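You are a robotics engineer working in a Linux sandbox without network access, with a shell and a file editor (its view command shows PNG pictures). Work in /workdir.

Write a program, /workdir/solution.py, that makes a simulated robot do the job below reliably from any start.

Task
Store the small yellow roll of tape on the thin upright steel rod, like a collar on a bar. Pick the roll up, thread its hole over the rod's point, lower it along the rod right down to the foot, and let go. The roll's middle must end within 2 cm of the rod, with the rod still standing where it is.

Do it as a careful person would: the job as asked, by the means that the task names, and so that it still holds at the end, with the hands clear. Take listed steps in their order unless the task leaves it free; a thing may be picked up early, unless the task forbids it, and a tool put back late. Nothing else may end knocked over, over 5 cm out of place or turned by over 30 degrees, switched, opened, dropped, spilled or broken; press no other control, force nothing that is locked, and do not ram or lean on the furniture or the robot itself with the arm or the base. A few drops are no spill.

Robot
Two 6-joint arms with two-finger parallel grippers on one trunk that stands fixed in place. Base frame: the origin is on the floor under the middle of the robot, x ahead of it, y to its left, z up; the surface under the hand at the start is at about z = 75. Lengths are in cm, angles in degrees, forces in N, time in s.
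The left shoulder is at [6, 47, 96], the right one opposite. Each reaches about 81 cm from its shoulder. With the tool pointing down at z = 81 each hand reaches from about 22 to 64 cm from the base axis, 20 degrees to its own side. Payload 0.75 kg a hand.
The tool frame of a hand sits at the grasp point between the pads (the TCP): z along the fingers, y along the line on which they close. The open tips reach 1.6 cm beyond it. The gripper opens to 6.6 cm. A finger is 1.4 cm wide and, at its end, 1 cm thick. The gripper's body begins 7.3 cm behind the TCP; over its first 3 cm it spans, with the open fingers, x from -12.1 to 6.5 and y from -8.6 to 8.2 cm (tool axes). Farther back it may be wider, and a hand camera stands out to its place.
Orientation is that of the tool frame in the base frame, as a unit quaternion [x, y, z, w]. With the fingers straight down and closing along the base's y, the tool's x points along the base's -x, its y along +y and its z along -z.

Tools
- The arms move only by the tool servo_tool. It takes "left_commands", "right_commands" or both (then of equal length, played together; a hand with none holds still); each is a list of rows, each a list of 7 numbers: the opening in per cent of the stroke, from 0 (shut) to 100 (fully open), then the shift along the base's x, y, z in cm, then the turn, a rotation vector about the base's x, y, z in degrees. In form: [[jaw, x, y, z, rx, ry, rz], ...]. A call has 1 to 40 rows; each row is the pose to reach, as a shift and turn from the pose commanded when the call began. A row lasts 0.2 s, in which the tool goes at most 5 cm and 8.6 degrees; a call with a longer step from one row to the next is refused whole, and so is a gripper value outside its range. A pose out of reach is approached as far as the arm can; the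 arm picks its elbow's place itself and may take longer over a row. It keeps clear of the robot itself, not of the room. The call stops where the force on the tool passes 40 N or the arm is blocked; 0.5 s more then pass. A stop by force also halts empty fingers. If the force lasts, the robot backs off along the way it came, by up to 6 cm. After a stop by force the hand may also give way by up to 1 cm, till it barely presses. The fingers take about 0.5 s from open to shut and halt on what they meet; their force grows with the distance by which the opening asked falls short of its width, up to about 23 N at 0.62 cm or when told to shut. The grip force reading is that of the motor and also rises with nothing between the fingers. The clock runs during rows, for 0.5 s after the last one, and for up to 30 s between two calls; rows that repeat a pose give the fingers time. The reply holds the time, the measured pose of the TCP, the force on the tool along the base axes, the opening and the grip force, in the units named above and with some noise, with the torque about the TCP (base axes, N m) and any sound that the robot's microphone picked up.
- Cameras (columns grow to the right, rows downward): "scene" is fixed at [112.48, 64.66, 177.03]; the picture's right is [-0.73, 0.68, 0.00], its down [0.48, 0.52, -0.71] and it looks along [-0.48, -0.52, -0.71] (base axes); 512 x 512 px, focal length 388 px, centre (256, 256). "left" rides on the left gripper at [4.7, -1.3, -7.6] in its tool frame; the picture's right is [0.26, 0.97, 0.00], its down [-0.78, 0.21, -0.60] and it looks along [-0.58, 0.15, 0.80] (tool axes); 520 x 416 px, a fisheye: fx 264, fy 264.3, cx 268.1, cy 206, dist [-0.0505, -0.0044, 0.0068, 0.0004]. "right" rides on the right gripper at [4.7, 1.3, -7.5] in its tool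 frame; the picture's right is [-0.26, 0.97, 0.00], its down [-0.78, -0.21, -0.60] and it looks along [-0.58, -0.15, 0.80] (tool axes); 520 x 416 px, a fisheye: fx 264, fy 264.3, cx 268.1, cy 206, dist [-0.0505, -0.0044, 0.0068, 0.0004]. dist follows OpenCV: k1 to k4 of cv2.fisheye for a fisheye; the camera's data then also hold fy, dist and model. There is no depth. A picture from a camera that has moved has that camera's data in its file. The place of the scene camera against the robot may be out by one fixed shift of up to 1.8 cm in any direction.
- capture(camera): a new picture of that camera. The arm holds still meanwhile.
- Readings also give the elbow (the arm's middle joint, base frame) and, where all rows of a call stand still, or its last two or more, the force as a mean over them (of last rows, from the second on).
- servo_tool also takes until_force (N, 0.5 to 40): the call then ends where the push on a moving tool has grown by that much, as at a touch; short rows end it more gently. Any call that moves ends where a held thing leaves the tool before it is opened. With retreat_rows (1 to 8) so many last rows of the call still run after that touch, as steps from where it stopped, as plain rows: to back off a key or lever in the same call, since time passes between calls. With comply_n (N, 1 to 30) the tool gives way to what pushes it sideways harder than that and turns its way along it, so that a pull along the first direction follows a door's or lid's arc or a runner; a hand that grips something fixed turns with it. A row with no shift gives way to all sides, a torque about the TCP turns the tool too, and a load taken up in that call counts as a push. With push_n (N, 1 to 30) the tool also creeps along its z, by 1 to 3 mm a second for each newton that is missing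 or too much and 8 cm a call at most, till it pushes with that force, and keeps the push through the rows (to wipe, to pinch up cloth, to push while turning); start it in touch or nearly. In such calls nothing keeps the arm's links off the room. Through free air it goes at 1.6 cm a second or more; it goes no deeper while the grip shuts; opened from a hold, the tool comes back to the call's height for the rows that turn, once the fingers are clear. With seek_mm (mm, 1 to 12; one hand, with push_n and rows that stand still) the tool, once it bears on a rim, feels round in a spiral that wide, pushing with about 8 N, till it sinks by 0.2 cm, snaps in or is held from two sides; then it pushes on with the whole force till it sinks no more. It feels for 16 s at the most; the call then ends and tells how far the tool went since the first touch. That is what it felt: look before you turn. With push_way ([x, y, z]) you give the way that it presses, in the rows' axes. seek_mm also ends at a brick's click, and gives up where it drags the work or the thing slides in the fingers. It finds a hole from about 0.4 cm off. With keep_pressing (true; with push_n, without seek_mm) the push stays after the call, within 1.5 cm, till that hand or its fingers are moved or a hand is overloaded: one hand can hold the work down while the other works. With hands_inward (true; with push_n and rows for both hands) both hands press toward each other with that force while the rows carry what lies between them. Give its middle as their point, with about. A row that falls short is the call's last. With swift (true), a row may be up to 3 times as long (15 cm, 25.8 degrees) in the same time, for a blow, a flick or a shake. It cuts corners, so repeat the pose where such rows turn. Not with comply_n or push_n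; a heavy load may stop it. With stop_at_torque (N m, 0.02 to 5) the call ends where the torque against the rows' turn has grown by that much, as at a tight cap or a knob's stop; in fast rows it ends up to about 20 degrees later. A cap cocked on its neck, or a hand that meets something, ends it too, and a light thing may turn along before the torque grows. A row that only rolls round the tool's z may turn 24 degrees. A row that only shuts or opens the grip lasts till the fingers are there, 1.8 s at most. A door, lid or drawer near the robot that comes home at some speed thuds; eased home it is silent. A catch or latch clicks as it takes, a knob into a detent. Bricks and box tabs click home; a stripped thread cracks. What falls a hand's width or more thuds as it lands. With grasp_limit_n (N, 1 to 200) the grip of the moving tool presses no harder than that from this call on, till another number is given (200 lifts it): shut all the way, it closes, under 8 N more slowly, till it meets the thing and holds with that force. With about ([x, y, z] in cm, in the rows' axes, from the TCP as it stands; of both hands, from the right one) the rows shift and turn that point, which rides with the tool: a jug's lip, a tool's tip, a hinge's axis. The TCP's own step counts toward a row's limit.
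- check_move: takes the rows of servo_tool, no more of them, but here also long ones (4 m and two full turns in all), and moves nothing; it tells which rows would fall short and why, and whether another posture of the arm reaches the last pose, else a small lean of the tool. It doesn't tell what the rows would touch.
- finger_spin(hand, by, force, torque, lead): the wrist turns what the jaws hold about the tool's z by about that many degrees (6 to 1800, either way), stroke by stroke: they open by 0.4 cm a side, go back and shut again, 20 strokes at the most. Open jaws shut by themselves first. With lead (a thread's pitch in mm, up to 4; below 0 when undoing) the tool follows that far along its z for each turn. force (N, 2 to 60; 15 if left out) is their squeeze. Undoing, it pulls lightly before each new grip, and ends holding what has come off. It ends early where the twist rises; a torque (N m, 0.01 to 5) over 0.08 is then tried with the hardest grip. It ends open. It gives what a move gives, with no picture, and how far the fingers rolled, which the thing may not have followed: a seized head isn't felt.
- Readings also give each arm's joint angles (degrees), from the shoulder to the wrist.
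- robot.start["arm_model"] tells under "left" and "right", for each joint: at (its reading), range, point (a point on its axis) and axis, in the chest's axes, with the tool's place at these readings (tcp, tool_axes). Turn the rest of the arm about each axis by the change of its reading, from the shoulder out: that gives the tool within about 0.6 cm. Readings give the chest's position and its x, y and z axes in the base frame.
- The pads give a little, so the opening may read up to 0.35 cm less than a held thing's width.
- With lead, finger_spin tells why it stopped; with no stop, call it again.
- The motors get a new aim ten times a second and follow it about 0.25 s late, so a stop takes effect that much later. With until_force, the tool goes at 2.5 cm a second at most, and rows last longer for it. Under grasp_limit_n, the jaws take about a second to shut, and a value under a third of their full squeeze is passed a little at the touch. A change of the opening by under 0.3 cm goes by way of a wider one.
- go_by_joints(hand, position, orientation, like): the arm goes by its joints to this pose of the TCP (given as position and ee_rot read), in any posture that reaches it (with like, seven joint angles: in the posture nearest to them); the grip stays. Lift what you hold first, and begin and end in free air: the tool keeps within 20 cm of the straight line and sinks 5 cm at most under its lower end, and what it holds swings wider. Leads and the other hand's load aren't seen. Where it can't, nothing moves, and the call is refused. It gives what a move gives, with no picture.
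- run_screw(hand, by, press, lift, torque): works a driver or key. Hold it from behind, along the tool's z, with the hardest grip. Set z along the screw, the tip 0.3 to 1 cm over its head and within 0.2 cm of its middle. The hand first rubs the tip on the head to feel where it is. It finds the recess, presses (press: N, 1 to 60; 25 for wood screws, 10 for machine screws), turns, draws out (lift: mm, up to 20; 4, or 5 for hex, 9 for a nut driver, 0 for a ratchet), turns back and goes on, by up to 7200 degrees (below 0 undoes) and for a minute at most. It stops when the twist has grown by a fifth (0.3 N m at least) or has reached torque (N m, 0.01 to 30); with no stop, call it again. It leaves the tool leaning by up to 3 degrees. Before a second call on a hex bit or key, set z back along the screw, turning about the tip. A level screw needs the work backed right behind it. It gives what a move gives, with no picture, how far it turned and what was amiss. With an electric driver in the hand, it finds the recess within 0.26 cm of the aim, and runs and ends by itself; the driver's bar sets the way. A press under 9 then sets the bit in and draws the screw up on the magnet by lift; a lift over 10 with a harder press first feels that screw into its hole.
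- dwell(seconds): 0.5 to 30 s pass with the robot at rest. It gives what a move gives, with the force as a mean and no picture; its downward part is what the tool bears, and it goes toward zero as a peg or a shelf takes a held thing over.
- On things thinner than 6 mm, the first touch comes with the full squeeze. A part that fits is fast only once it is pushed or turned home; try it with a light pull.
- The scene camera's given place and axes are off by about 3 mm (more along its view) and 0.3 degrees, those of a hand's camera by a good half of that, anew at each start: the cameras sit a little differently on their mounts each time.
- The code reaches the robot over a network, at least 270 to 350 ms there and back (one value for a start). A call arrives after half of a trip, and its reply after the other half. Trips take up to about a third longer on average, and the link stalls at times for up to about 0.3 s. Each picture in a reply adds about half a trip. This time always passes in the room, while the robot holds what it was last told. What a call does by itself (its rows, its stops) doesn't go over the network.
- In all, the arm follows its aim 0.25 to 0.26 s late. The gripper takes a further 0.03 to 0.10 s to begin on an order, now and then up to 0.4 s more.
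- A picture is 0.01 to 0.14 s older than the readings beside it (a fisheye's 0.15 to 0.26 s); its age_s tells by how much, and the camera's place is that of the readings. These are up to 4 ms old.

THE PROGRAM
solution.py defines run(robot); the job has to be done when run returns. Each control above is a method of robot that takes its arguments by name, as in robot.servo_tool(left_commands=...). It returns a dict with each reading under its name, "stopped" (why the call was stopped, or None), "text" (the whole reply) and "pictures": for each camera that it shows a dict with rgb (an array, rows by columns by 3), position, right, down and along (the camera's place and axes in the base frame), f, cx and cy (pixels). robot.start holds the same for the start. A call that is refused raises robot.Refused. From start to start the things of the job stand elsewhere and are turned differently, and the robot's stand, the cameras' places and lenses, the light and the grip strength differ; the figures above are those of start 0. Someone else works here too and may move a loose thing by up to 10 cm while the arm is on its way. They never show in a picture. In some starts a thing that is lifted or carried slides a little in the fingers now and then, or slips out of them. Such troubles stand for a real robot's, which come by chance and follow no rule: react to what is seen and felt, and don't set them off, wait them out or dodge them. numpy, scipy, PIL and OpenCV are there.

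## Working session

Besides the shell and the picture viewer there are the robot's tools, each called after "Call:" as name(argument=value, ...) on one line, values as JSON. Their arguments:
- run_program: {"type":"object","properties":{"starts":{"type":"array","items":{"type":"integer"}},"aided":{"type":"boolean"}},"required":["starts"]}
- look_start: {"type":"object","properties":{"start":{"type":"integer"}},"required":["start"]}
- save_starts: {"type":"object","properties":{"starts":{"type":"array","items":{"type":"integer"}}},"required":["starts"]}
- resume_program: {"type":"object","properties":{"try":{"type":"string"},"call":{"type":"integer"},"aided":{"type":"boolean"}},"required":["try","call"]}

Start 0 reads:
t: 0.0
left_position: [33.82, 10.37, 103.75]
left_ee_rot: [0.0, 1.0, 0.005, -0.004]
left_ft_force: [-1.2, 0.7, -0.3]
left_torque: [0.01, -0.01, 0.0]
left_gripper_width: 6.61
left_gripper_force: 0.0
left_joint angles: [52.8, 21.1, 0.0, 65.4, 0.0, 94.4, 52.7]
left_elbow: [16.13, 33.96, 122.08]
right_position: [35.7, -21.78, 101.22]
right_ee_rot: [-0.001, 1.0, -0.003, -0.004]
right_ft_force: [0.0, -0.3, -0.2]
right_torque: [-0.05, -0.01, 0.01]
right_gripper_width: 6.62
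right_gripper_force: 0.1
right_joint angles: [40.4, 6.8, 0.0, 90.7, 0.0, 83.2, 40.2]
right_elbow: [13.13, -40.88, 125.26]
chest position: [-0.0, 0.0, 96.0]
chest axes: [[1.0, -0.0002, 0.0], [0.0002, 1.0, 0.0], [0.0, 0.0, 1.0]]
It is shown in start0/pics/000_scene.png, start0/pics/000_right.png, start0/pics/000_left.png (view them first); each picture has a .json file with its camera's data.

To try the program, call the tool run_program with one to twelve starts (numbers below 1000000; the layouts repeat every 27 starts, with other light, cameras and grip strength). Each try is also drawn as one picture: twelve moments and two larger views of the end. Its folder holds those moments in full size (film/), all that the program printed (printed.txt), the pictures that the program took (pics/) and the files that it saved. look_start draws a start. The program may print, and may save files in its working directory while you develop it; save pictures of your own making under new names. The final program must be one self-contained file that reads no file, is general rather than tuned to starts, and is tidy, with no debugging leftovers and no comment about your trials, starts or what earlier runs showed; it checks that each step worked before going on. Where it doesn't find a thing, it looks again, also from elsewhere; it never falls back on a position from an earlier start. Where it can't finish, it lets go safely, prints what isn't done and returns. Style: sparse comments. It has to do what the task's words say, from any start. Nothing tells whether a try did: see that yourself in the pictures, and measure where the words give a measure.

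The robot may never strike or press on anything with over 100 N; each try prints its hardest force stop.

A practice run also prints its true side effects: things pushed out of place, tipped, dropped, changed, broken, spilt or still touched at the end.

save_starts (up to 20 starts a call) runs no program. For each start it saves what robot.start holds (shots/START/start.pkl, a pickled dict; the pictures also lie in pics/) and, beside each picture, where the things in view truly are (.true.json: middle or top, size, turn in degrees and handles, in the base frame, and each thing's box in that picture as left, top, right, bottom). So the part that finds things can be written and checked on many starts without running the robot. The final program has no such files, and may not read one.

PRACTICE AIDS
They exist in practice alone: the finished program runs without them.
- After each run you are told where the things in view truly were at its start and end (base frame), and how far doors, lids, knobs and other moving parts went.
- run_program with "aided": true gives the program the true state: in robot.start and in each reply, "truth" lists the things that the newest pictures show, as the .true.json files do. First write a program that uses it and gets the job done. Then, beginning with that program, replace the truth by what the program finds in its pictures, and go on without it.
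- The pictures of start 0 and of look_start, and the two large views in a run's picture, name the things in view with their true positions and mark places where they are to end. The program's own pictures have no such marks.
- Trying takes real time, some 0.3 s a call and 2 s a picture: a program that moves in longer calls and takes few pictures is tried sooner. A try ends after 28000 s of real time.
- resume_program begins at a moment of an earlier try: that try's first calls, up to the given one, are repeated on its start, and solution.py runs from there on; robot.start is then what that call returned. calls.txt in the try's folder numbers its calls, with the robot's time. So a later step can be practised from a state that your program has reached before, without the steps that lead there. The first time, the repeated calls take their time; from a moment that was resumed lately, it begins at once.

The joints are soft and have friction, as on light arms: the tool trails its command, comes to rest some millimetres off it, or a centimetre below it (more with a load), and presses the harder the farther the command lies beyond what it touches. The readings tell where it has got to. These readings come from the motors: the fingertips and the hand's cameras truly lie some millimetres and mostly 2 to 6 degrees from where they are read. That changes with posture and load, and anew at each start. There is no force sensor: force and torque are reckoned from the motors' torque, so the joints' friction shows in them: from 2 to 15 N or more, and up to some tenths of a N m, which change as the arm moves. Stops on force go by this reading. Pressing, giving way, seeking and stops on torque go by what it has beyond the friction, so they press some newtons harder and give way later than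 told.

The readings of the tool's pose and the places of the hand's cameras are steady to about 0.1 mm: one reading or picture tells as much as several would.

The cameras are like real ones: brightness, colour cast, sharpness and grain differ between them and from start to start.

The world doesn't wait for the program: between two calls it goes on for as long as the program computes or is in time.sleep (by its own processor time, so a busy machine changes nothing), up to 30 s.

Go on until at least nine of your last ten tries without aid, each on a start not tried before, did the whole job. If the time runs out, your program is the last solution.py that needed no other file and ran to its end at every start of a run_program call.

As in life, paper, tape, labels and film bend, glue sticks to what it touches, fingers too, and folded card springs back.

```bash
cd /workdir; ls -laR . | head -50; cat start0/pics/*.json; nproc; free -g; python3 -c "import cv2, numpy, scipy; print(cv2.__version__, numpy.__version__, scipy.__version__)"
```

```text
.:
total 16
drwxr-xr-x  4 agent agent 4096 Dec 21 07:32 .
drwxr-xr-x 22 root  root  4096 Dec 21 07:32 ..
drwxr-xr-x  2 agent agent 4096 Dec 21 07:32 pics
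drwxr-xr-x  3 agent agent 4096 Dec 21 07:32 start0

./pics:
total 8
drwxr-xr-x 2 agent agent 4096 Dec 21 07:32 .
drwxr-xr-x 4 agent agent 4096 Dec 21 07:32 ..

./start0:
total 12
drwxr-xr-x 3 agent agent 4096 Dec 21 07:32 .
drwxr-xr-x 4 agent agent 4096 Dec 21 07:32 ..
drwxr-xr-x 2 agent agent 4096 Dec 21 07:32 pics

./start0/pics:
total 972
drwxr-xr-x 2 agent agent   4096 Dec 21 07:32 .
drwxr-xr-x 3 agent agent   4096 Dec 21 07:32 ..
-rw-r--r-- 1 agent agent    272 Jan  1  1970 000_left.json
-rw-r--r-- 1 agent agent 291998 Jan  1  1970 000_left.png
-rw-r--r-- 1 agent agent    276 Jan  1  1970 000_right.json
-rw-r--r-- 1 agent agent 297820 Jan  1  1970 000_right.png
-rw-r--r-- 1 agent agent    194 Jan  1  1970 000_scene.json
-rw-r--r-- 1 agent agent 378643 Jan  1  1970 000_scene.png
{"position": [29.24, 9.03, 111.29], "right": [-0.2573, 0.9662, 0.0127], "down": [0.7797, 0.1999, 0.5935], "along": [0.5708, 0.1626, -0.8048], "f": 264.0, "cx": 268.1, "cy": 206.0, "fy": 264.3, "dist": [-0.0505, -0.0044, 0.0068, 0.0004], "model": "fisheye", "age_s": 0.206}{"position": [31.15, -20.44, 108.75], "right": [0.2531, 0.9674, -0.0091], "down": [0.7805, -0.1986, 0.5929], "along": [0.5718, -0.1571, -0.8053], "f": 264.0, "cx": 268.1, "cy": 206.0, "fy": 264.3, "dist": [-0.0505, -0.0044, 0.0068, 0.0004], "model": "fisheye", "age_s": 0.216}{"position": [112.48, 64.66, 177.03], "right": [-0.73, 0.6834, 0.0], "down": [0.4822, 0.515, -0.7087], "along": [-0.4844, -0.5174, -0.7055], "f": 388.0, "cx": 256.0, "cy": 256.0, "age_s": 0.067}2
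               total        used        free      shared  buff/cache   available
Mem:               3           0           3           0           0           3
Swap:              0           0           0
4.12.0 2.3.5 1.16.1
```

View /workdir/start0/pics/000_scene.png

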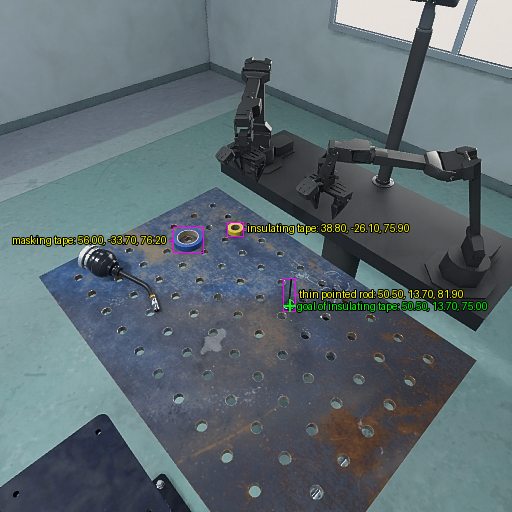

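View /workdir/start0/pics/000_right.png

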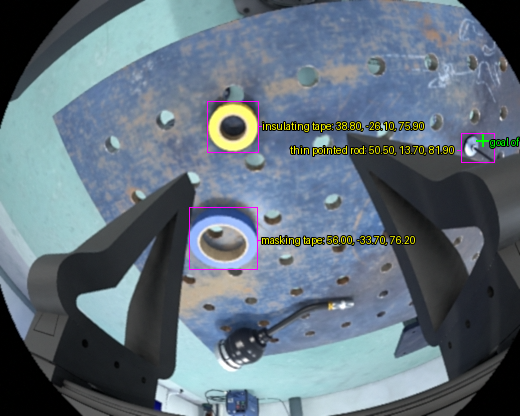

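View /workdir/start0/pics/000_left.png

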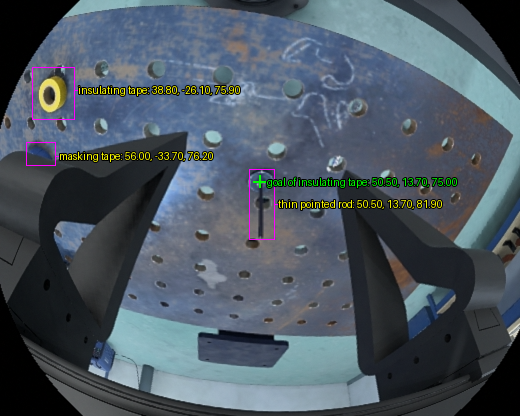

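Call:
save_starts(starts=[0,1,2,3,4,5,6,7,8,9,10,11,12,13,14,15,16,17,18,19])

```text
shots/0: start.pkl, pics/000_scene.true.json, pics/000_right.true.json, pics/000_left.true.json
shots/1: start.pkl, pics/000_scene.true.json, pics/000_right.true.json, pics/000_left.true.json
shots/2: start.pkl, pics/000_scene.true.json, pics/000_right.true.json, pics/000_left.true.json
shots/3: start.pkl, pics/000_scene.true.json, pics/000_right.true.json, pics/000_left.true.json
shots/4: start.pkl, pics/000_scene.true.json, pics/000_right.true.json, pics/000_left.true.json
shots/5: start.pkl, pics/000_scene.true.json, pics/000_right.true.json, pics/000_left.true.json
shots/6: start.pkl, pics/000_scene.true.json, pics/000_right.true.json, pics/000_left.true.json
shots/7: start.pkl, pics/000_scene.true.json, pics/000_right.true.json, pics/000_left.true.json
shots/8: start.pkl, pics/000_scene.true.json, pics/000_right.true.json, pics/000_left.true.json
shots/9: start.pkl, pics/000_scene.true.json, pics/000_right.true.json, pics/000_left.true.json
shots/10: start.pkl, pics/000_scene.true.json, pics/000_right.true.json, pics/000_left.true.json
shots/11: start.pkl, pics/000_scene.true.json, pics/000_right.true.json, pics/000_left.true.json
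shots/12: start.pkl, pics/000_scene.true.json, pics/000_right.true.json, pics/000_left.true.json
shots/13: start.pkl, pics/000_scene.true.json, pics/000_right.true.json, pics/000_left.true.json
shots/14: start.pkl, pics/000_scene.true.json, pics/000_right.true.json, pics/000_left.true.json
shots/15: start.pkl, pics/000_scene.true.json, pics/000_right.true.json, pics/000_left.true.json
shots/16: start.pkl, pics/000_scene.true.json, pics/000_right.true.json, pics/000_left.true.json
shots/17: start.pkl, pics/000_scene.true.json, pics/000_right.true.json, pics/000_left.true.json
shots/18: start.pkl, pics/000_scene.true.json, pics/000_right.true.json, pics/000_left.true.json
shots/19: start.pkl, pics/000_scene.true.json, pics/000_right.true.json, pics/000_left.true.json
```

Call:
save_starts(starts=[20,21,22,23,24,25,26,27,28,29,30,31,32,33,34,35,36,37,38,39])

```text
shots/20: start.pkl, pics/000_scene.true.json, pics/000_right.true.json, pics/000_left.true.json
shots/21: start.pkl, pics/000_scene.true.json, pics/000_right.true.json, pics/000_left.true.json
shots/22: start.pkl, pics/000_scene.true.json, pics/000_right.true.json, pics/000_left.true.json
shots/23: start.pkl, pics/000_scene.true.json, pics/000_right.true.json, pics/000_left.true.json
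shots/24: start.pkl, pics/000_scene.true.json, pics/000_right.true.json, pics/000_left.true.json
shots/25: start.pkl, pics/000_scene.true.json, pics/000_right.true.json, pics/000_left.true.json
shots/26: start.pkl, pics/000_scene.true.json, pics/000_right.true.json, pics/000_left.true.json
shots/27: start.pkl, pics/000_scene.true.json, pics/000_right.true.json, pics/000_left.true.json
shots/28: start.pkl, pics/000_scene.true.json, pics/000_right.true.json, pics/000_left.true.json
shots/29: start.pkl, pics/000_scene.true.json, pics/000_right.true.json, pics/000_left.true.json
shots/30: start.pkl, pics/000_scene.true.json, pics/000_right.true.json, pics/000_left.true.json
shots/31: start.pkl, pics/000_scene.true.json, pics/000_right.true.json, pics/000_left.true.json
shots/32: start.pkl, pics/000_scene.true.json, pics/000_right.true.json, pics/000_left.true.json
shots/33: start.pkl, pics/000_scene.true.json, pics/000_right.true.json, pics/000_left.true.json
shots/34: start.pkl, pics/000_scene.true.json, pics/000_right.true.json, pics/000_left.true.json
shots/35: start.pkl, pics/000_scene.true.json, pics/000_right.true.json, pics/000_left.true.json
shots/36: start.pkl, pics/000_scene.true.json, pics/000_right.true.json, pics/000_left.true.json
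shots/37: start.pkl, pics/000_scene.true.json, pics/000_right.true.json, pics/000_left.true.json
shots/38: start.pkl, pics/000_scene.true.json, pics/000_right.true.json, pics/000_left.true.json
shots/39: start.pkl, pics/000_scene.true.json, pics/000_right.true.json, pics/000_left.true.json
```

```bash
cd /workdir; ls shots/0 shots/0/pics; cat shots/0/pics/*.true.json; python3 -c "
import pickle
d=pickle.load(open('shots/0/start.pkl','rb'))
for k,v in d.items():
    if k=='pictures':
        for c,p in v.items(): print(c,{a:(b.shape if a=='rgb' else b) for a,b in p.items()})
    else: print(k,':',v)
"
```

```text
shots/0:
pics
start.pkl

shots/0/pics:
000_left.json
000_left.png
000_left.true.json
000_right.json
000_right.png
000_right.true.json
000_scene.json
000_scene.png
000_scene.true.json
{"time_s": 0.0, "things": [{"name": "insulating tape", "centre": [38.8, -26.1, 75.9], "size": [6.2, 6.2, 1.9], "yaw": 80.0, "tilt": 0, "foot_top_z": [75.0, 76.9], "box": [32, 67, 74, 119]}, {"name": "welding table top", "top": [65.0, 5.0, 75.0], "size": [116.0, 76.0], "yaw": -90.0}, {"name": "thin pointed rod", "centre": [50.5, 13.7, 81.9], "size": [4.0, 4.0, 13.7], "yaw": -90.0, "tilt": 0, "foot_top_z": [75.0, 88.7], "box": [249, 169, 274, 239]}, {"name": "masking tape", "centre": [56.0, -33.7, 76.2], "size": [11.2, 11.2, 2.5], "yaw": -90.0, "tilt": 0, "foot_top_z": [75.0, 77.5], "box": [26, 142, 55, 165]}]}{"time_s": 0.0, "things": [{"name": "insulating tape", "centre": [38.8, -26.1, 75.9], "size": [6.2, 6.2, 1.9], "yaw": 80.0, "tilt": 0, "foot_top_z": [75.0, 76.9], "box": [207, 101, 258, 152]}, {"name": "welding table top", "top": [65.0, 5.0, 75.0], "size": [116.0, 76.0], "yaw": -90.0}, {"name": "thin pointed rod", "centre": [50.5, 13.7, 81.9], "size": [4.0, 4.0, 13.7], "yaw": -90.0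, "tilt": 0, "foot_top_z": [75.0, 88.7], "box": [461, 133, 494, 162]}, {"name": "masking tape", "centre": [56.0, -33.7, 76.2], "size": [11.2, 11.2, 2.5], "yaw": -90.0, "tilt": 0, "foot_top_z": [75.0, 77.5], "box": [189, 207, 257, 269]}]}{"time_s": 0.0, "things": [{"name": "insulating tape", "centre": [38.8, -26.1, 75.9], "size": [6.2, 6.2, 1.9], "yaw": 80.0, "tilt": 0, "foot_top_z": [75.0, 76.9], "box": [227, 222, 243, 236]}, {"name": "welding table top", "top": [65.0, 5.0, 75.0], "size": [116.0, 76.0], "yaw": -90.0}, {"name": "thin pointed rod", "centre": [50.5, 13.7, 81.9], "size": [4.0, 4.0, 13.7], "yaw": -90.0, "tilt": 0, "foot_top_z": [75.0, 88.7], "box": [283, 278, 295, 311]}, {"name": "masking tape", "centre": [56.0, -33.7, 76.2], "size": [11.2, 11.2, 2.5], "yaw": -90.0, "tilt": 0, "foot_top_z": [75.0, 77.5], "box": [173, 227, 203, 252]}]}stopped : None
text : t: 0.0
left_position: [33.82, 10.37, 103.75]
left_ee_rot: [0.0, 1.0, 0.005, -0.004]
left_ft_force: [-1.2, 0.7, -0.3]
left_torque: [0.01, -0.01, 0.0]
left_gripper_width: 6.61
left_gripper_force: 0.0
left_joint angles: [52.8, 21.1, 0.0, 65.4, 0.0, 94.4, 52.7]
left_elbow: [16.13, 33.96, 122.08]
right_position: [35.7, -21.78, 101.22]
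right_ee_rot: [-0.001, 1.0, -0.003, -0.004]
right_ft_force: [0.0, -0.3, -0.2]
right_torque: [-0.05, -0.01, 0.01]
right_gripper_width: 6.62
right_gripper_force: 0.1
right_joint angles: [40.4, 6.8, 0.0, 90.7, 0.0, 83.2, 40.2]
right_elbow: [13.13, -40.88, 125.26]
chest position: [-0.0, 0.0, 96.0]
chest axes: [[1.0, -0.0002, 0.0], [0.0002, 1.0, 0.0], [0.0, 0.0, 1.0]]
t : 0.0
left_position : [33.82, 10.37, 103.75]
left_ee_rot : [0.0, 1.0, 0.005, -0.004]
left_ft_force : [-1.2, 0.7, -0.3]
left_torque : [0.01, -0.01, 0.0]
left_gripper_width : 6.61
left_gripper_force : 0.0
left_joint angles : [52.8, 21.1, 0.0, 65.4, 0.0, 94.4, 52.7]
left_elbow : [16.13, 33.96, 122.08]
right_position : [35.7, -21.78, 101.22]
right_ee_rot : [-0.001, 1.0, -0.003, -0.004]
right_ft_force : [0.0, -0.3, -0.2]
right_torque : [-0.05, -0.01, 0.01]
right_gripper_width : 6.62
right_gripper_force : 0.1
right_joint angles : [40.4, 6.8, 0.0, 90.7, 0.0, 83.2, 40.2]
right_elbow : [13.13, -40.88, 125.26]
chest position : [-0.0, 0.0, 96.0]
chest axes : [[1.0, -0.0002, 0.0], [0.0002, 1.0, 0.0], [0.0, 0.0, 1.0]]
scene {'position': array([112.48,  64.66, 177.03]), 'right': array([-0.73  ,  0.6834,  0.    ]), 'down': array([ 0.4822,  0.515 , -0.7087]), 'along': array([-0.4844, -0.5174, -0.7055]), 'f': 388.0, 'cx': 256.0, 'cy': 256.0, 'age_s': 0.067, 'rgb': (512, 512, 3)}
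right {'position': array([ 31.15, -20.44, 108.75]), 'right': array([ 0.2531,  0.9674, -0.0091]), 'down': array([ 0.7805, -0.1986,  0.5929]), 'along': array([ 0.5718, -0.1571, -0.8053]), 'f': 264.0, 'cx': 268.1, 'cy': 206.0, 'fy': 264.3, 'dist': array([-0.0505, -0.0044,  0.0068,  0.0004]), 'model': 'fisheye', 'age_s': 0.216, 'rgb': (416, 520, 3)}
left {'position': array([ 29.24,   9.03, 111.29]), 'right': array([-0.2573,  0.9662,  0.0127]), 'down': array([0.7797, 0.1999, 0.5935]), 'along': array([ 0.5708,  0.1626, -0.8048]), 'f': 264.0, 'cx': 268.1, 'cy': 206.0, 'fy': 264.3, 'dist': array([-0.0505, -0.0044,  0.0068,  0.0004]), 'model': 'fisheye', 'age_s': 0.206, 'rgb': (416, 520, 3)}
arm_model : {'left': {'at': [52.78, 21.06, 0.0, 65.38, 0.01, 94.37, 52.74], 'range': [[-175.0, 175.0], [-104.0, 70.0], [0.0, 0.0], [2.0, 178.0], [-175.0, 175.0], [-105.0, 126.0], [-175.0, 175.0]], 'point': [[6.0, 47.0, -4.8], [6.0, 47.0, 0.0], [6.0, 47.0, 0.0], [15.88, 33.99, 25.86], [27.96, 18.1, 27.1], [33.99, 10.15, 27.72], [33.9, 10.27, 17.25]], 'axis': [[0.0, 0.0, -1.0], [0.7963, 0.6049, 0.0], [0.0, 0.0, 0.0], [0.7963, 0.6049, 0.0], [-0.6038, 0.7947, -0.0621], [0.7963, 0.6049, -0.0001], [0.0086, -0.0111, 0.9999]], 'slides': [False, False, False, False, False, False, False], 'tcp': [33.83, 10.37, 7.75], 'tool_axes': [[-1.0, -0.0002, 0.0078], [-0.0001, 0.9999, 0.0111], [-0.0078, 0.0111, -0.9999]]}, 'right': {'at': [40.37, 6.8, 0.0, 90.68, -0.02, 83.17, 40.23], 'range': [[-175.0, 175.0], [-104.0, 70.0], [0.0, 0.0], [2.0, 178.0], [-175.0, 175.0], [-105.0, 126.0], [-175.0, 175.0]], 'point': [[6.0, -47.0, -4.81], [6.0, -47.0, 0.0], [6.0, -47.0, 0.0], [13.21, -40.87, 29.08], [28.32, -28.03, 26.48], [35.87, -21.6, 25.18], [35.79, -21.69, 14.7]], 'axis': [[0.0, 0.0, 1.0], [-0.6477, 0.7619, 0.0],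 [0.0, 0.0, 0.0], [-0.6477, 0.7619, 0.0], [0.7554, 0.6422, -0.1302], [-0.6477, 0.7619, -0.0004], [-0.0085, -0.0077, -0.9999]], 'slides': [False, False, False, False, False, False, False], 'tcp': [35.71, -21.76, 5.21], 'tool_axes': [[-1.0, -0.0016, 0.0077], [-0.0017, 1.0, -0.0077], [-0.0077, -0.0077, -0.9999]]}}
```

```bash
cd /workdir; python3 -c "
import pickle,json
for s in range(40):
    d=pickle.load(open(f'shots/{s}/start.pkl','rb'))
    t=json.load(open(f'shots/{s}/pics/000_scene.true.json'))
    print(s,d['left_position'],d['right_position'],d['pictures']['scene']['position'],d['pictures']['scene']['f'])
    print('    ',json.dumps(t)[:900])
" | head -30
```

```text
0 [33.82, 10.37, 103.75] [35.7, -21.78, 101.22] [112.48  64.66 177.03] 388.0
     {"time_s": 0.0, "things": [{"name": "insulating tape", "centre": [38.8, -26.1, 75.9], "size": [6.2, 6.2, 1.9], "yaw": 80.0, "tilt": 0, "foot_top_z": [75.0, 76.9], "box": [227, 222, 243, 236]}, {"name": "welding table top", "top": [65.0, 5.0, 75.0], "size": [116.0, 76.0], "yaw": -90.0}, {"name": "thin pointed rod", "centre": [50.5, 13.7, 81.9], "size": [4.0, 4.0, 13.7], "yaw": -90.0, "tilt": 0, "foot_top_z": [75.0, 88.7], "box": [283, 278, 295, 311]}, {"name": "masking tape", "centre": [56.0, -33.7, 76.2], "size": [11.2, 11.2, 2.5], "yaw": -90.0, "tilt": 0, "foot_top_z": [75.0, 77.5], "box": [173, 227, 203, 252]}]}
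1 [35.16, 3.98, 97.71] [43.57, -32.64, 101.34] [155.33  11.42 149.23] 381.7
     {"time_s": 0.0, "things": [{"name": "insulating tape", "centre": [37.0, -28.5, 75.9], "size": [6.2, 6.2, 1.9], "yaw": -171.0, "tilt": 0, "foot_top_z": [75.0, 76.9], "box": [218, 236, 235, 249]}, {"name": "welding table top", "top": [60.0, 0.0, 75.0], "size": [116.0, 76.0], "yaw": -90.0}, {"name": "thin pointed rod", "centre": [41.8, 5.9, 81.9], "size": [4.0, 4.0, 13.7], "yaw": -90.0, "tilt": 0, "foot_top_z": [75.0, 88.7], "box": [311, 229, 322, 266]}, {"name": "masking tape", "centre": [51.0, -38.7, 76.2], "size": [11.2, 11.2, 2.5], "yaw": -90.0, "tilt": 0, "foot_top_z": [75.0, 77.5], "box": [171, 247, 203, 270]}, {"name": "gas nozzle", "centre": [77.4, -20.9, 76.1], "size": [2.0, 2.0, 5.2], "yaw": -19.0, "tilt": 92, "foot_top_z": [74.8, 77.3], "box": [201, 308, 219, 321]}]}
2 [35.7, 44.08, 100.58] [28.9, 1.39, 95.87] [-19.67  58.56 164.12] 554.5
     {"time_s": 0.0, "things": [{"name": "insulating tape", "centre": [31.4, 15.5, 75.9], "size": [6.2, 6.2, 1.9], "yaw": 26.0, "tilt": 0, "foot_top_z": [75.0, 76.9], "box": [256, 276, 287, 306]}, {"name": "welding table top", "top": [60.0, 0.0, 75.0], "size": [116.0, 76.0], "yaw": -90.0}, {"name": "thin pointed rod", "centre": [41.7, 15.0, 81.9], "size": [4.0, 4.0, 13.7], "yaw": -90.0, "tilt": 0, "foot_top_z": [75.0, 88.7], "box": [232, 215, 252, 269]}, {"name": "masking tape", "centre": [51.0, -8.3, 76.2], "size": [11.2, 11.2, 2.5], "yaw": -90.0, "tilt": 0, "foot_top_z": [75.0, 77.5], "box": [274, 168, 321, 208]}]}
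3 [37.89, 24.66, 97.69] [39.16, -14.56, 95.53] [133.89 -12.65 174.82] 468.8
     {"time_s": 0.0, "things": [{"name": "insulating tape", "centre": [25.2, -7.3, 75.9], "size": [6.2, 6.2, 1.9], "yaw": 107.0, "tilt": 0, "foot_top_z": [75.0, 76.9], "box": [236, 181, 257, 199]}, {"name": "welding table top", "top": [60.0, 5.0, 75.0], "size": [116.0, 76.0], "yaw": -90.0}, {"name": "masking tape", "centre": [41.3, -17.5, 76.2], "size": [11.2, 11.2, 2.5], "yaw": -90.0, "tilt": 0, "foot_top_z": [75.0, 77.5], "box": [194, 212, 234, 247]}, {"name": "thin pointed rod", "centre": [58.0, 16.2, 81.9], "size": [4.0, 4.0, 13.7], "yaw": -90.0, "tilt": 0, "foot_top_z": [75.0, 88.7], "box": [335, 237, 351, 277]}, {"name": "gas nozzle", "centre": [77.4, -15.9, 76.1], "size": [2.0, 2.0, 5.2], "yaw": -19.0, "tilt": 92, "foot_top_z": [74.8, 77.3], "box": [213, 335, 236, 348]}]}
4 [44.91, 33.49, 104.18] [35.02, -5.06, 100.16] [112.87 -65.45 173.76] 420.1
     {"time_s": 0.0, "things": [{"name": "insulating tape", "centre": [22.4, -2.0, 75.9], "size": [6.2, 6.2, 1.9], "yaw": 2.0, "tilt": 0, "foot_top_z": [75.0, 76.9], "box": [191, 134, 210, 151]}, {"name": "welding table top", "top": [60.0, -5.0, 75.0], "size": [116.0, 76.0], "yaw": -90.0}, {"name": "thin pointed rod", "centre": [55.0, 21.1, 81.9], "size": [4.0, 4.0, 13.7], "yaw": -90.0, "tilt": 0, "foot_top_z": [75.0, 88.7], "box": [313, 126, 325, 163]}, {"name": "masking tape", "centre": [51.0, -20.3, 76.2], "size": [11.2, 11.2, 2.5], "yaw": -90.0, "tilt": 0, "foot_top_z": [75.0, 77.5], "box": [197, 202, 236, 237]}]}
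5 [40.59, 25.12, 97.06] [28.72, -3.63, 91.95] [118.64 -23.57 181.25] 476.7
     {"time_s": 0.0, "things": [{"name": "insulating tape", "centre": [31.1, 10.3, 75.9], "size": [6.2, 6.2, 1.9], "yaw": 90.0, "tilt": 0, "foot_top_z": [75.0, 76.9], "box": [278, 161, 300, 181]}, {"name": "welding table top", "top": [55.0, 5.0, 75.0], "size": [116.0, 76.0], "yaw": -90.0}, {"name": "masking tape", "centre": [46.0, -2.8, 76.2], "size": [11.2, 11.2, 2.5], "yaw": -90.0, "tilt": 0, "foot_top_z": [75.0, 77.5], "box": [239, 201, 281, 240]}, {"name": "thin pointed rod", "centre": [50.4, 7.9, 81.9], "size": [4.0, 4.0, 13.7], "yaw": -90.0, "tilt": 0, "foot_top_z": [75.0, 88.7], "box": [295, 195, 310, 233]}]}
6 [38.98, 15.11, 97.56] [32.6, -13.83, 101.48] [119.46  92.68 196.1 ] 506.7
     {"time_s": 0.0, "things": [{"name": "insulating tape", "centre": [45.6, -6.8, 75.9], "size": [6.2, 6.2, 1.9], "yaw": 111.0, "tilt": 0, "foot_top_z": [75.0, 76.9], "box": [236, 238, 255, 255]}, {"name": "welding table top", "top": [60.0, 5.0, 75.0], "size": [116.0, 76.0], "yaw": -90.0}, {"name": "thin pointed rod", "centre": [48.5, 7.9, 81.9], "size": [4.0, 4.0, 13.7], "yaw": -90.0, "tilt": 0, "foot_top_z": [75.0, 88.7], "box": [260, 247, 272, 282]}, {"name": "masking tape", "centre": [51.0, -29.7, 76.2], "size": [11.2, 11.2, 2.5], "yaw": -90.0, "tilt": 0, "foot_top_z": [75.0, 77.5], "box": [179, 205, 211, 231]}]}
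7 [46.98, 33.16, 97.54] [28.39, -5.49, 91.98] [132.11  30.64 172.99] 373.2
     {"time_s": 0.0, "things": [{"name": "insulating tape", "centre": [29.1, -6.6, 75.9], "size": [6.2, 6.2, 1.9], "yaw": -100.0, "tilt": 0, "foot_top_z": [75.0, 76.9], "box": [278, 249, 295, 263]}, {"name": "welding table top", "top": [60.0, 0.0, 75.0], "size": [116.0, 76.0], "yaw": -90.0}, {"name": "thin pointed rod", "centre": [54.7, 24.5, 81.9], "size": [4.0, 4.0, 13.7], "yaw": -90.0, "tilt": 0, "foot_top_z": [75.0, 88.7], "box": [340, 306, 355, 339]}, {"name": "masking tape", "centre": [51.5, -26.8, 76.2], "size": [11.2, 11.2, 2.5], "yaw": -90.0, "tilt": 0, "foot_top_z": [75.0, 77.5], "box": [197, 263, 228, 289]}]}
8 [46.67, 32.53, 95.48] [43.96, -73.87, 93.33] [135.33  13.75 180.34] 406.5
     {"time_s": 0.0, "things": [{"name": "insulating tape", "centre": [45.0, -3.1, 75.9], "size": [6.2, 6.2, 1.9], "yaw": 80.0, "tilt": 0, "foot_top_z": [75.0, 76.9], "box": [273, 246, 291, 263]}, {"name": "welding table top", "top": [60.0, 0.0, 75.0], "size": [116.0, 76.0], "yaw": -90.0}, {"name": "thin pointed rod", "centre": [57.9, 16.8, 81.9], "size": [4.0, 4.0, 13.7], "yaw": -90.0, "tilt": 0, "foot_top_z": [75.0, 88.7], "box": [327, 271, 341, 304]}]}
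9 [44.46, 31.09, 98.38] [28.33, -5.97, 101.52] [111.68  71.25 168.18] 395.2
     {"time_s": 0.0, "things": [{"name": "insulating tape", "centre": [39.8, 7.0, 75.9], "size": [6.2, 6.2, 1.9], "yaw": 6.0, "tilt": 0, "foot_top_z": [75.0, 76.9], "box": [295, 252, 314, 269]}, {"name": "welding table top", "top": [65.0, 0.0, 75.0], "size": [116.0, 76.0], "yaw": -90.0}, {"name": "thin pointed rod", "centre": [63.2, 13.6, 81.9], "size": [4.0, 4.0, 13.7], "yaw": -90.0, "tilt": 0, "foot_top_z": [75.0, 88.7], "box": [256, 277, 269, 313]}, {"name": "masking tape", "centre": [56.0, -8.7, 76.2], "size": [11.2, 11.2, 2.5], "yaw": -90.0, "tilt": 0, "foot_top_z": [75.0, 77.5], "box": [221, 242, 254, 270]}]}
10 [38.85, 39.7, 104.92] [39.34, -60.47, 91.14] [127.7  -25.93 173.44] 461.9
     {"time_s": 0.0, "things": [{"name": "insulating tape", "centre": [40.0, 2.1, 75.9], "size": [6.2, 6.2, 1.9], "yaw": -68.0, "tilt": 0, "foot_top_z": [75.0, 76.9], "box": [296, 197, 318, 217]}, {"name": "welding table top", "top": [55.0, 0.0, 75.0], "size": [116.0, 76.0], "yaw": -90.0}, {"name": "thin pointed rod", "centre": [40.6, 28.6, 81.9], "size": [4.0, 4.0, 13.7], "yaw": -90.0, "tilt": 0, "foot_top_z": [75.0, 88.7], "box": [389, 165, 409, 206]}, {"name": "welding torch", "centre": [76.9, -36.4, 78.9], "size": [21.4, 9.8, 32.8], "yaw": -19.0, "tilt": 92, "foot_top_z": [70.9, 86.8], "box": [99, 308, 255, 370]}, {"name": "masking tape", "centre": [49.4, -22.0, 76.2], "size": [11.2, 11.2, 2.5], "yaw": -90.0, "tilt": 0, "foot_top_z": [75.0, 77.5], "box": [205, 223, 248, 261]}]}
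11 [32.11, 15.04, 103.21] [32.87, -13.01, 104.04] [121.91 -51.   168.96] 462.2
     {"time_s": 0.0, "things": [{"name": "insulating tape", "centre": [35.0, -18.3, 75.9], "size": [6.2, 6.2, 1.9], "yaw": 83.0, "tilt": 0, "foot_top_z": [75.0, 76.9], "box": [180, 170, 203, 191]}, {"name": "welding table top", "top": [60.0, 5.0, 75.0], "size": [116.0, 76.0], "yaw": -90.0}, {"name": "thin pointed rod", "centre": [47.9, 16.7, 81.9], "size": [4.0, 4.0, 13.7], "yaw": -90.0, "tilt": 0, "foot_top_z": [75.0, 88.7], "box": [315, 126, 329, 169]}, {"name": "masking tape", "centre": [51.5, -29.2, 76.2], "size": [11.2, 11.2, 2.5], "yaw": -90.0, "tilt": 0, "foot_top_z": [75.0, 77.5], "box": [159, 216, 205, 257]}]}
12 [35.67, 32.17, 97.05] [28.54, -4.76, 94.14] [106.92 -38.63 187.84] 417.9
     {"time_s": 0.0, "things": [{"name": "insulating tape", "centre": [24.8, 10.7, 75.9], "size": [6.2, 6.2, 1.9], "yaw": 87.0, "tilt": 0, "foot_top_z": [75.0, 76.9], "box": [272, 143, 290, 161]}, {"name": "welding table top", "top": [55.0, -5.0, 75.0], "size": [116.0, 76.0], "yaw": -90.0}, {"name": "thin pointed rod", "centre": [39.4, 9.5, 81.9], "size": [4.0, 4.0, 13.7], "yaw": -90.0, "tilt": 0, "foot_top_z": [75.0, 88.7], "box": [292, 160, 304, 192]}, {"name": "masking tape", "centre": [46.5, -9.2, 76.2], "size": [11.2, 11.2, 2.5], "yaw": -90.0, "tilt": 0, "foot_top_z": [75.0, 77.5], "box": [238, 205, 274, 240]}]}
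13 [32.16, 14.82, 104.91] [33.58, -11.23, 104.75] [142.16 -28.06 164.96] 479.9
     {"time_s": 0.0, "things": [{"name": "insulating tape", "centre": [32.4, -9.4, 75.9], "size": [6.2, 6.2, 1.9], "yaw": -27.0, "tilt": 0, "foot_top_z": [75.0, 76.9], "box": [262, 176, 283, 195]}, {"name": "welding table top", "top": [60.0, -5.0, 75.0], "size": [116.0, 76.0], "yaw": -90.0}, {"name": "thin pointed rod", "centre": [47.9, 10.1, 81.9], "size": [4.0, 4.0, 13.7], "yaw": -90.0, "tilt": 0, "foot_top_z": [75.0, 88.7], "box": [343, 178, 359, 223]}, {"name": "masking tape", "centre": [40.5, -26.5, 76.2], "size": [11.2, 11.2, 2.5], "yaw": -90.0, "tilt": 0, "foot_top_z": [75.0, 77.5], "box": [195, 191, 236, 225]}]}
14 [36.57, 20.28, 104.55] [39.06, -14.88, 95.57] [115.47  73.59 159.78] 385.0
     {"time_s": 0.0, "things": [{"name": "insulating tape", "centre": [22.8, -9.8, 75.9], "size": [6.2, 6.2, 1.9], "yaw": 99.0, "tilt": 0, "foot_top_z": [75.0, 76.9], "box": [282, 233, 298, 246]}, {"name": "welding table top", "top": [60.0, 0.0, 75.0], "size": [116.0, 76.0], "yaw": -90.0}, {"name": "masking tape", "centre": [41.2, -22.0, 76.2], "size": [11.2, 11.2, 2.5], "yaw": -90.0, "tilt": 0, "foot_top_z": [75.0, 77.5], "box": [218, 232, 248, 254]}, {"name": "thin pointed rod", "centre": [51.6, 12.0, 81.9], "size": [4.0, 4.0, 13.7], "yaw": -90.0, "tilt": 0, "foot_top_z": [75.0, 88.7], "box": [270, 270, 282, 308]}, {"name": "gas nozzle", "centre": [77.4, -20.9, 76.1], "size": [2.0, 2.0, 5.2], "yaw": -19.0, "tilt": 92, "foot_top_z": [74.8, 77.3], "box": [145, 279, 154, 293]}]}Traceback (most recent call last):
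  File "<string>", line 7, in <module>
    print('    ',json.dumps(t)[:900])
    ~~~~~^^^^^^^^^^^^^^^^^^^^^^^^^^^^
BrokenPipeError: [Errno 32] Broken pipe
```

```bash
cd /workdir; cat > summ.py <<'E'
import pickle,json,numpy as np
for s in range(40):
    d=pickle.load(open(f'shots/{s}/start.pkl','rb'))
    T={};seen={}
    for c in ['scene','left','right']:
        for t in json.load(open(f'shots/{s}/pics/000_{c}.true.json'))['things']:
            T[t['name']]=t; seen.setdefault(t['name'],'');seen[t['name']]+=c[0]
    a=T.get('insulating tape');r=T.get('thin pointed rod');m=T.get('masking tape')
    am=d['arm_model']
    print(s,'tape',a and a['centre'],a and a['size'],seen.get('insulating tape'),'rod',r and r['centre'],r and r['size'][2],seen.get('thin pointed rod'),'mask',m and m['centre'][:2],'sh',am['left']['point'][1],d['chest position'],[k for k in T if k not in('insulating tape','thin pointed rod','masking tape','welding table top')])
E
python3 summ.py
python3 -c "
from PIL import Image
for k in range(3):
  W=Image.new('RGB',(512*3,512*3))
  for i in range(9):
    W.paste(Image.open(f'shots/{k*9+i}/pics/000_scene.png'),(512*(i%3),512*(i//3)))
  W.save(f'pics/m{k}.png')
"
```

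```text
0 tape [38.8, -26.1, 75.9] [6.2, 6.2, 1.9] slr rod [50.5, 13.7, 81.9] 13.7 slr mask [56.0, -33.7] sh [6.0, 47.0, 0.0] [-0.0, 0.0, 96.0] []
1 tape [37.0, -28.5, 75.9] [6.2, 6.2, 1.9] slr rod [41.8, 5.9, 81.9] 13.7 slr mask [51.0, -38.7] sh [6.0, 47.0, 0.0] [0.0, -0.01, 96.0] ['gas nozzle']
2 tape [31.4, 15.5, 75.9] [6.2, 6.2, 1.9] slr rod [41.7, 15.0, 81.9] 13.7 slr mask [51.0, -8.3] sh [6.0, 47.0, 0.0] [0.0, 0.01, 96.0] []
3 tape [25.2, -7.3, 75.9] [6.2, 6.2, 1.9] slr rod [58.0, 16.2, 81.9] 13.7 slr mask [41.3, -17.5] sh [6.0, 47.0, 0.0] [0.0, 0.01, 96.02] ['gas nozzle']
4 tape [22.4, -2.0, 75.9] [6.2, 6.2, 1.9] slr rod [55.0, 21.1, 81.9] 13.7 slr mask [51.0, -20.3] sh [6.0, 47.0, 0.0] [-0.0, 0.01, 95.99] []
5 tape [31.1, 10.3, 75.9] [6.2, 6.2, 1.9] slr rod [50.4, 7.9, 81.9] 13.7 slr mask [46.0, -2.8] sh [6.0, 47.0, 0.0] [0.01, 0.0, 96.0] []
6 tape [45.6, -6.8, 75.9] [6.2, 6.2, 1.9] slr rod [48.5, 7.9, 81.9] 13.7 slr mask [51.0, -29.7] sh [6.0, 47.0, 0.0] [-0.01, -0.02, 96.0] []
7 tape [29.1, -6.6, 75.9] [6.2, 6.2, 1.9] slr rod [54.7, 24.5, 81.9] 13.7 slr mask [51.5, -26.8] sh [6.0, 47.0, 0.0] [0.0, -0.01, 96.01] []
8 tape [45.0, -3.1, 75.9] [6.2, 6.2, 1.9] slr rod [57.9, 16.8, 81.9] 13.7 slr mask None sh [6.0, 47.0, 0.0] [-0.0, 0.02, 96.01] []
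9 tape [39.8, 7.0, 75.9] [6.2, 6.2, 1.9] slr rod [63.2, 13.6, 81.9] 13.7 slr mask [56.0, -8.7] sh [6.0, 47.0, 0.0] [0.0, 0.0, 96.0] []
10 tape [40.0, 2.1, 75.9] [6.2, 6.2, 1.9] slr rod [40.6, 28.6, 81.9] 13.7 slr mask [49.4, -22.0] sh [6.0, 47.0, 0.0] [0.01, -0.01, 96.02] ['welding torch']
11 tape [35.0, -18.3, 75.9] [6.2, 6.2, 1.9] slr rod [47.9, 16.7, 81.9] 13.7 slr mask [51.5, -29.2] sh [6.0, 47.0, 0.0] [0.0, -0.0, 96.01] []
12 tape [24.8, 10.7, 75.9] [6.2, 6.2, 1.9] slr rod [39.4, 9.5, 81.9] 13.7 slr mask [46.5, -9.2] sh [6.0, 47.0, 0.0] [-0.01, -0.0, 95.98] []
13 tape [32.4, -9.4, 75.9] [6.2, 6.2, 1.9] slr rod [47.9, 10.1, 81.9] 13.7 slr mask [40.5, -26.5] sh [6.0, 47.0, 0.0] [0.0, 0.01, 96.0] []
14 tape [22.8, -9.8, 75.9] [6.2, 6.2, 1.9] slr rod [51.6, 12.0, 81.9] 13.7 slr mask [41.2, -22.0] sh [6.0, 47.0, 0.0] [-0.0, 0.01, 95.99] ['gas nozzle']
15 tape [43.2, 2.2, 75.9] [6.2, 6.2, 1.9] slr rod [36.8, 17.1, 81.9] 13.7 slr mask [46.0, -14.8] sh [6.0, 47.0, 0.0] [0.01, -0.02, 96.0] []
16 tape [25.7, -13.4, 75.9] [6.2, 6.2, 1.9] slr rod [44.5, 17.7, 81.9] 13.7 slr mask [51.0, -32.2] sh [6.0, 47.0, 0.0] [0.01, 0.0, 96.0] ['gas nozzle']
17 tape [32.9, 4.2, 75.9] [6.2, 6.2, 1.9] slr rod [48.3, 5.8, 81.9] 13.7 slr mask [51.5, -17.2] sh [6.0, 47.0, 0.0] [-0.0, -0.02, 95.99] []
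18 tape [42.2, 14.3, 75.9] [6.2, 6.2, 1.9] slr rod [52.6, 18.5, 81.9] 13.7 slr mask [51.0, -8.2] sh [6.0, 47.0, 0.0] [0.0, -0.01, 96.0] []
19 tape [30.4, -18.8, 75.9] [6.2, 6.2, 1.9] slr rod [47.2, 3.2, 81.9] 13.7 slr mask [58.8, -27.0] sh [6.0, 47.0, 0.0] [0.01, -0.0, 96.01] ['gas nozzle']
20 tape [25.1, -20.7, 75.9] [6.2, 6.2, 1.9] slr rod [51.3, 28.1, 81.9] 13.7 slr mask [51.0, -38.6] sh [6.0, 47.0, 0.0] [0.01, -0.01, 96.02] []
21 tape [48.5, -23.6, 75.9] [6.2, 6.2, 1.9] slr rod [55.3, 27.3, 81.9] 13.7 slr mask [51.0, -34.9] sh [6.0, 47.0, 0.0] [-0.01, -0.01, 95.98] []
22 tape [31.2, -11.1, 75.9] [6.2, 6.2, 1.9] slr rod [63.8, 22.3, 81.9] 13.7 slr mask [56.0, -15.0] sh [6.0, 47.0, 0.0] [-0.01, 0.01, 96.02] []
23 tape [33.0, 16.7, 75.9] [6.2, 6.2, 1.9] slr rod [51.9, 20.5, 81.9] 13.7 slr mask [51.0, -10.1] sh [6.0, 47.0, 0.0] [0.01, 0.02, 96.02] []
24 tape [25.1, 3.3, 75.9] [6.2, 6.2, 1.9] slr rod [41.6, 19.5, 81.9] 13.7 slr mask [40.7, -17.0] sh [6.0, 47.0, 0.0] [0.0, -0.02, 96.01] []
25 tape [25.4, -0.7, 75.9] [6.2, 6.2, 1.9] slr rod [41.8, 2.1, 81.9] 13.7 slr mask [51.5, -23.8] sh [6.0, 47.0, 0.0] [-0.01, -0.02, 96.01] []
26 tape [43.8, -23.9, 75.9] [6.2, 6.2, 1.9] slr rod [51.1, 33.5, 81.9] 13.7 slr mask None sh [6.0, 47.0, 0.0] [-0.01, -0.01, 96.01] []
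27 tape [38.8, -26.1, 75.9] [6.2, 6.2, 1.9] slr rod [50.5, 13.7, 81.9] 13.7 slr mask [56.0, -33.7] sh [6.0, 47.0, 0.0] [-0.03, 0.0, 96.0] []
28 tape [37.0, -28.5, 75.9] [6.2, 6.2, 1.9] slr rod [41.8, 5.9, 81.9] 13.7 slr mask [51.0, -38.7] sh [6.0, 47.0, 0.0] [0.0, -0.01, 95.99] []
29 tape [31.4, 15.5, 75.9] [6.2, 6.2, 1.9] slr rod [41.7, 15.0, 81.9] 13.7 slr mask [51.0, -8.3] sh [6.0, 47.0, 0.0] [0.0, -0.01, 96.01] []
30 tape [25.2, -7.3, 75.9] [6.2, 6.2, 1.9] slr rod [58.0, 16.2, 81.9] 13.7 slr mask [41.3, -17.5] sh [6.0, 47.0, 0.0] [0.01, 0.0, 95.98] []
31 tape [22.4, -2.0, 75.9] [6.2, 6.2, 1.9] slr rod [55.0, 21.1, 81.9] 13.7 slr mask [51.0, -20.3] sh [6.0, 47.0, 0.0] [-0.0, -0.0, 96.0] []
32 tape [31.1, 10.3, 75.9] [6.2, 6.2, 1.9] slr rod [50.4, 7.9, 81.9] 13.7 slr mask [46.0, -2.8] sh [6.0, 47.0, 0.0] [0.02, -0.0, 95.98] []
33 tape [45.6, -6.8, 75.9] [6.2, 6.2, 1.9] slr rod [48.5, 7.9, 81.9] 13.7 slr mask [51.0, -29.7] sh [6.0, 47.0, 0.0] [-0.01, 0.01, 95.99] []
34 tape [29.1, -6.6, 75.9] [6.2, 6.2, 1.9] slr rod [54.7, 24.5, 81.9] 13.7 slr mask [51.5, -26.8] sh [6.0, 47.0, 0.0] [0.0, -0.0, 96.0] []
35 tape [45.0, -3.1, 75.9] [6.2, 6.2, 1.9] slr rod [57.9, 16.8, 81.9] 13.7 slr mask [51.0, -14.7] sh [6.0, 47.0, 0.0] [-0.02, -0.01, 95.98] ['gas nozzle']
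36 tape [39.8, 7.0, 75.9] [6.2, 6.2, 1.9] slr rod [63.2, 13.6, 81.9] 13.7 slr mask [56.0, -8.7] sh [6.0, 47.0, 0.0] [0.0, 0.0, 95.99] []
37 tape [40.0, 2.1, 75.9] [6.2, 6.2, 1.9] slr rod [40.6, 28.6, 81.9] 13.7 slr mask [49.4, -22.0] sh [6.0, 47.0, 0.0] [0.01, -0.0, 96.01] ['welding torch']
38 tape [35.0, -18.3, 75.9] [6.2, 6.2, 1.9] slr rod [47.9, 16.7, 81.9] 13.7 slr mask [51.5, -29.2] sh [6.0, 47.0, 0.0] [-0.01, 0.0, 96.0] []
39 tape [24.8, 10.7, 75.9] [6.2, 6.2, 1.9] slr rod [39.4, 9.5, 81.9] 13.7 slr mask [46.5, -9.2] sh [6.0, 47.0, 0.0] [-0.01, 0.02, 96.0] []
```

View /workdir/pics/m0.png

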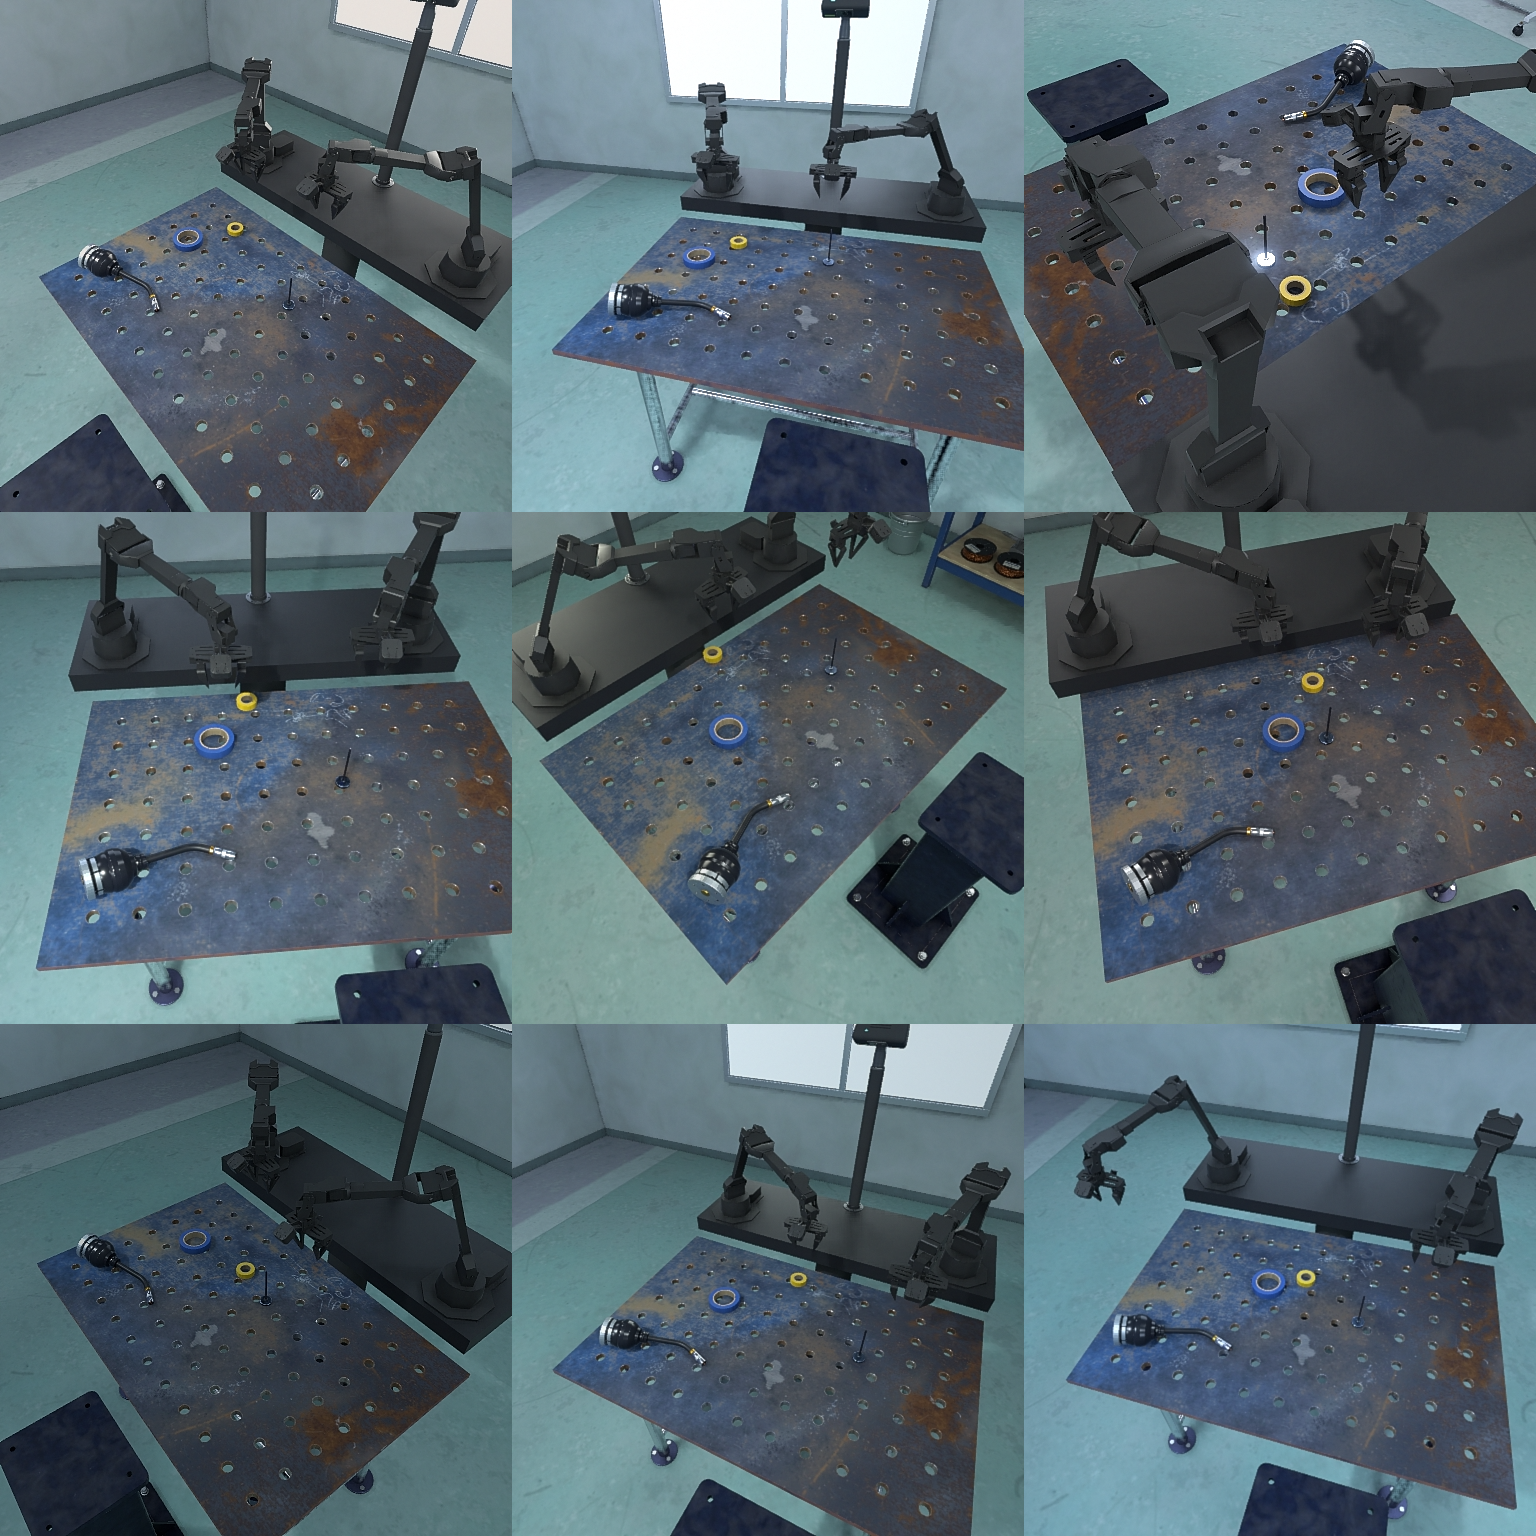

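```bash
cd /workdir; python3 -c "
from PIL import Image
import json
W=Image.new('RGB',(520*3,416*4))
for i in range(12):
    W.paste(Image.open(f'shots/{i+1}/pics/000_left.png'),(520*(i%3),416*(i//3)))
W.save('pics/l0.png')
W=Image.new('RGB',(200*8,280*5))
for i in range(40):
    t=[t for t in json.load(open(f'shots/{i}/pics/000_scene.true.json'))['things'] if 'rod' in t['name']][0]['box']
    cx,cy=(t[0]+t[2])//2,(t[1]+t[3])//2
    W.paste(Image.open(f'shots/{i}/pics/000_scene.png').crop((cx-25,cy-35,cx+25,cy+35)).resize((200,280),Image.BICUBIC),(200*(i%8),280*(i//8)))
W.save('pics/rods.png')
"
```

```text
(no output)
```

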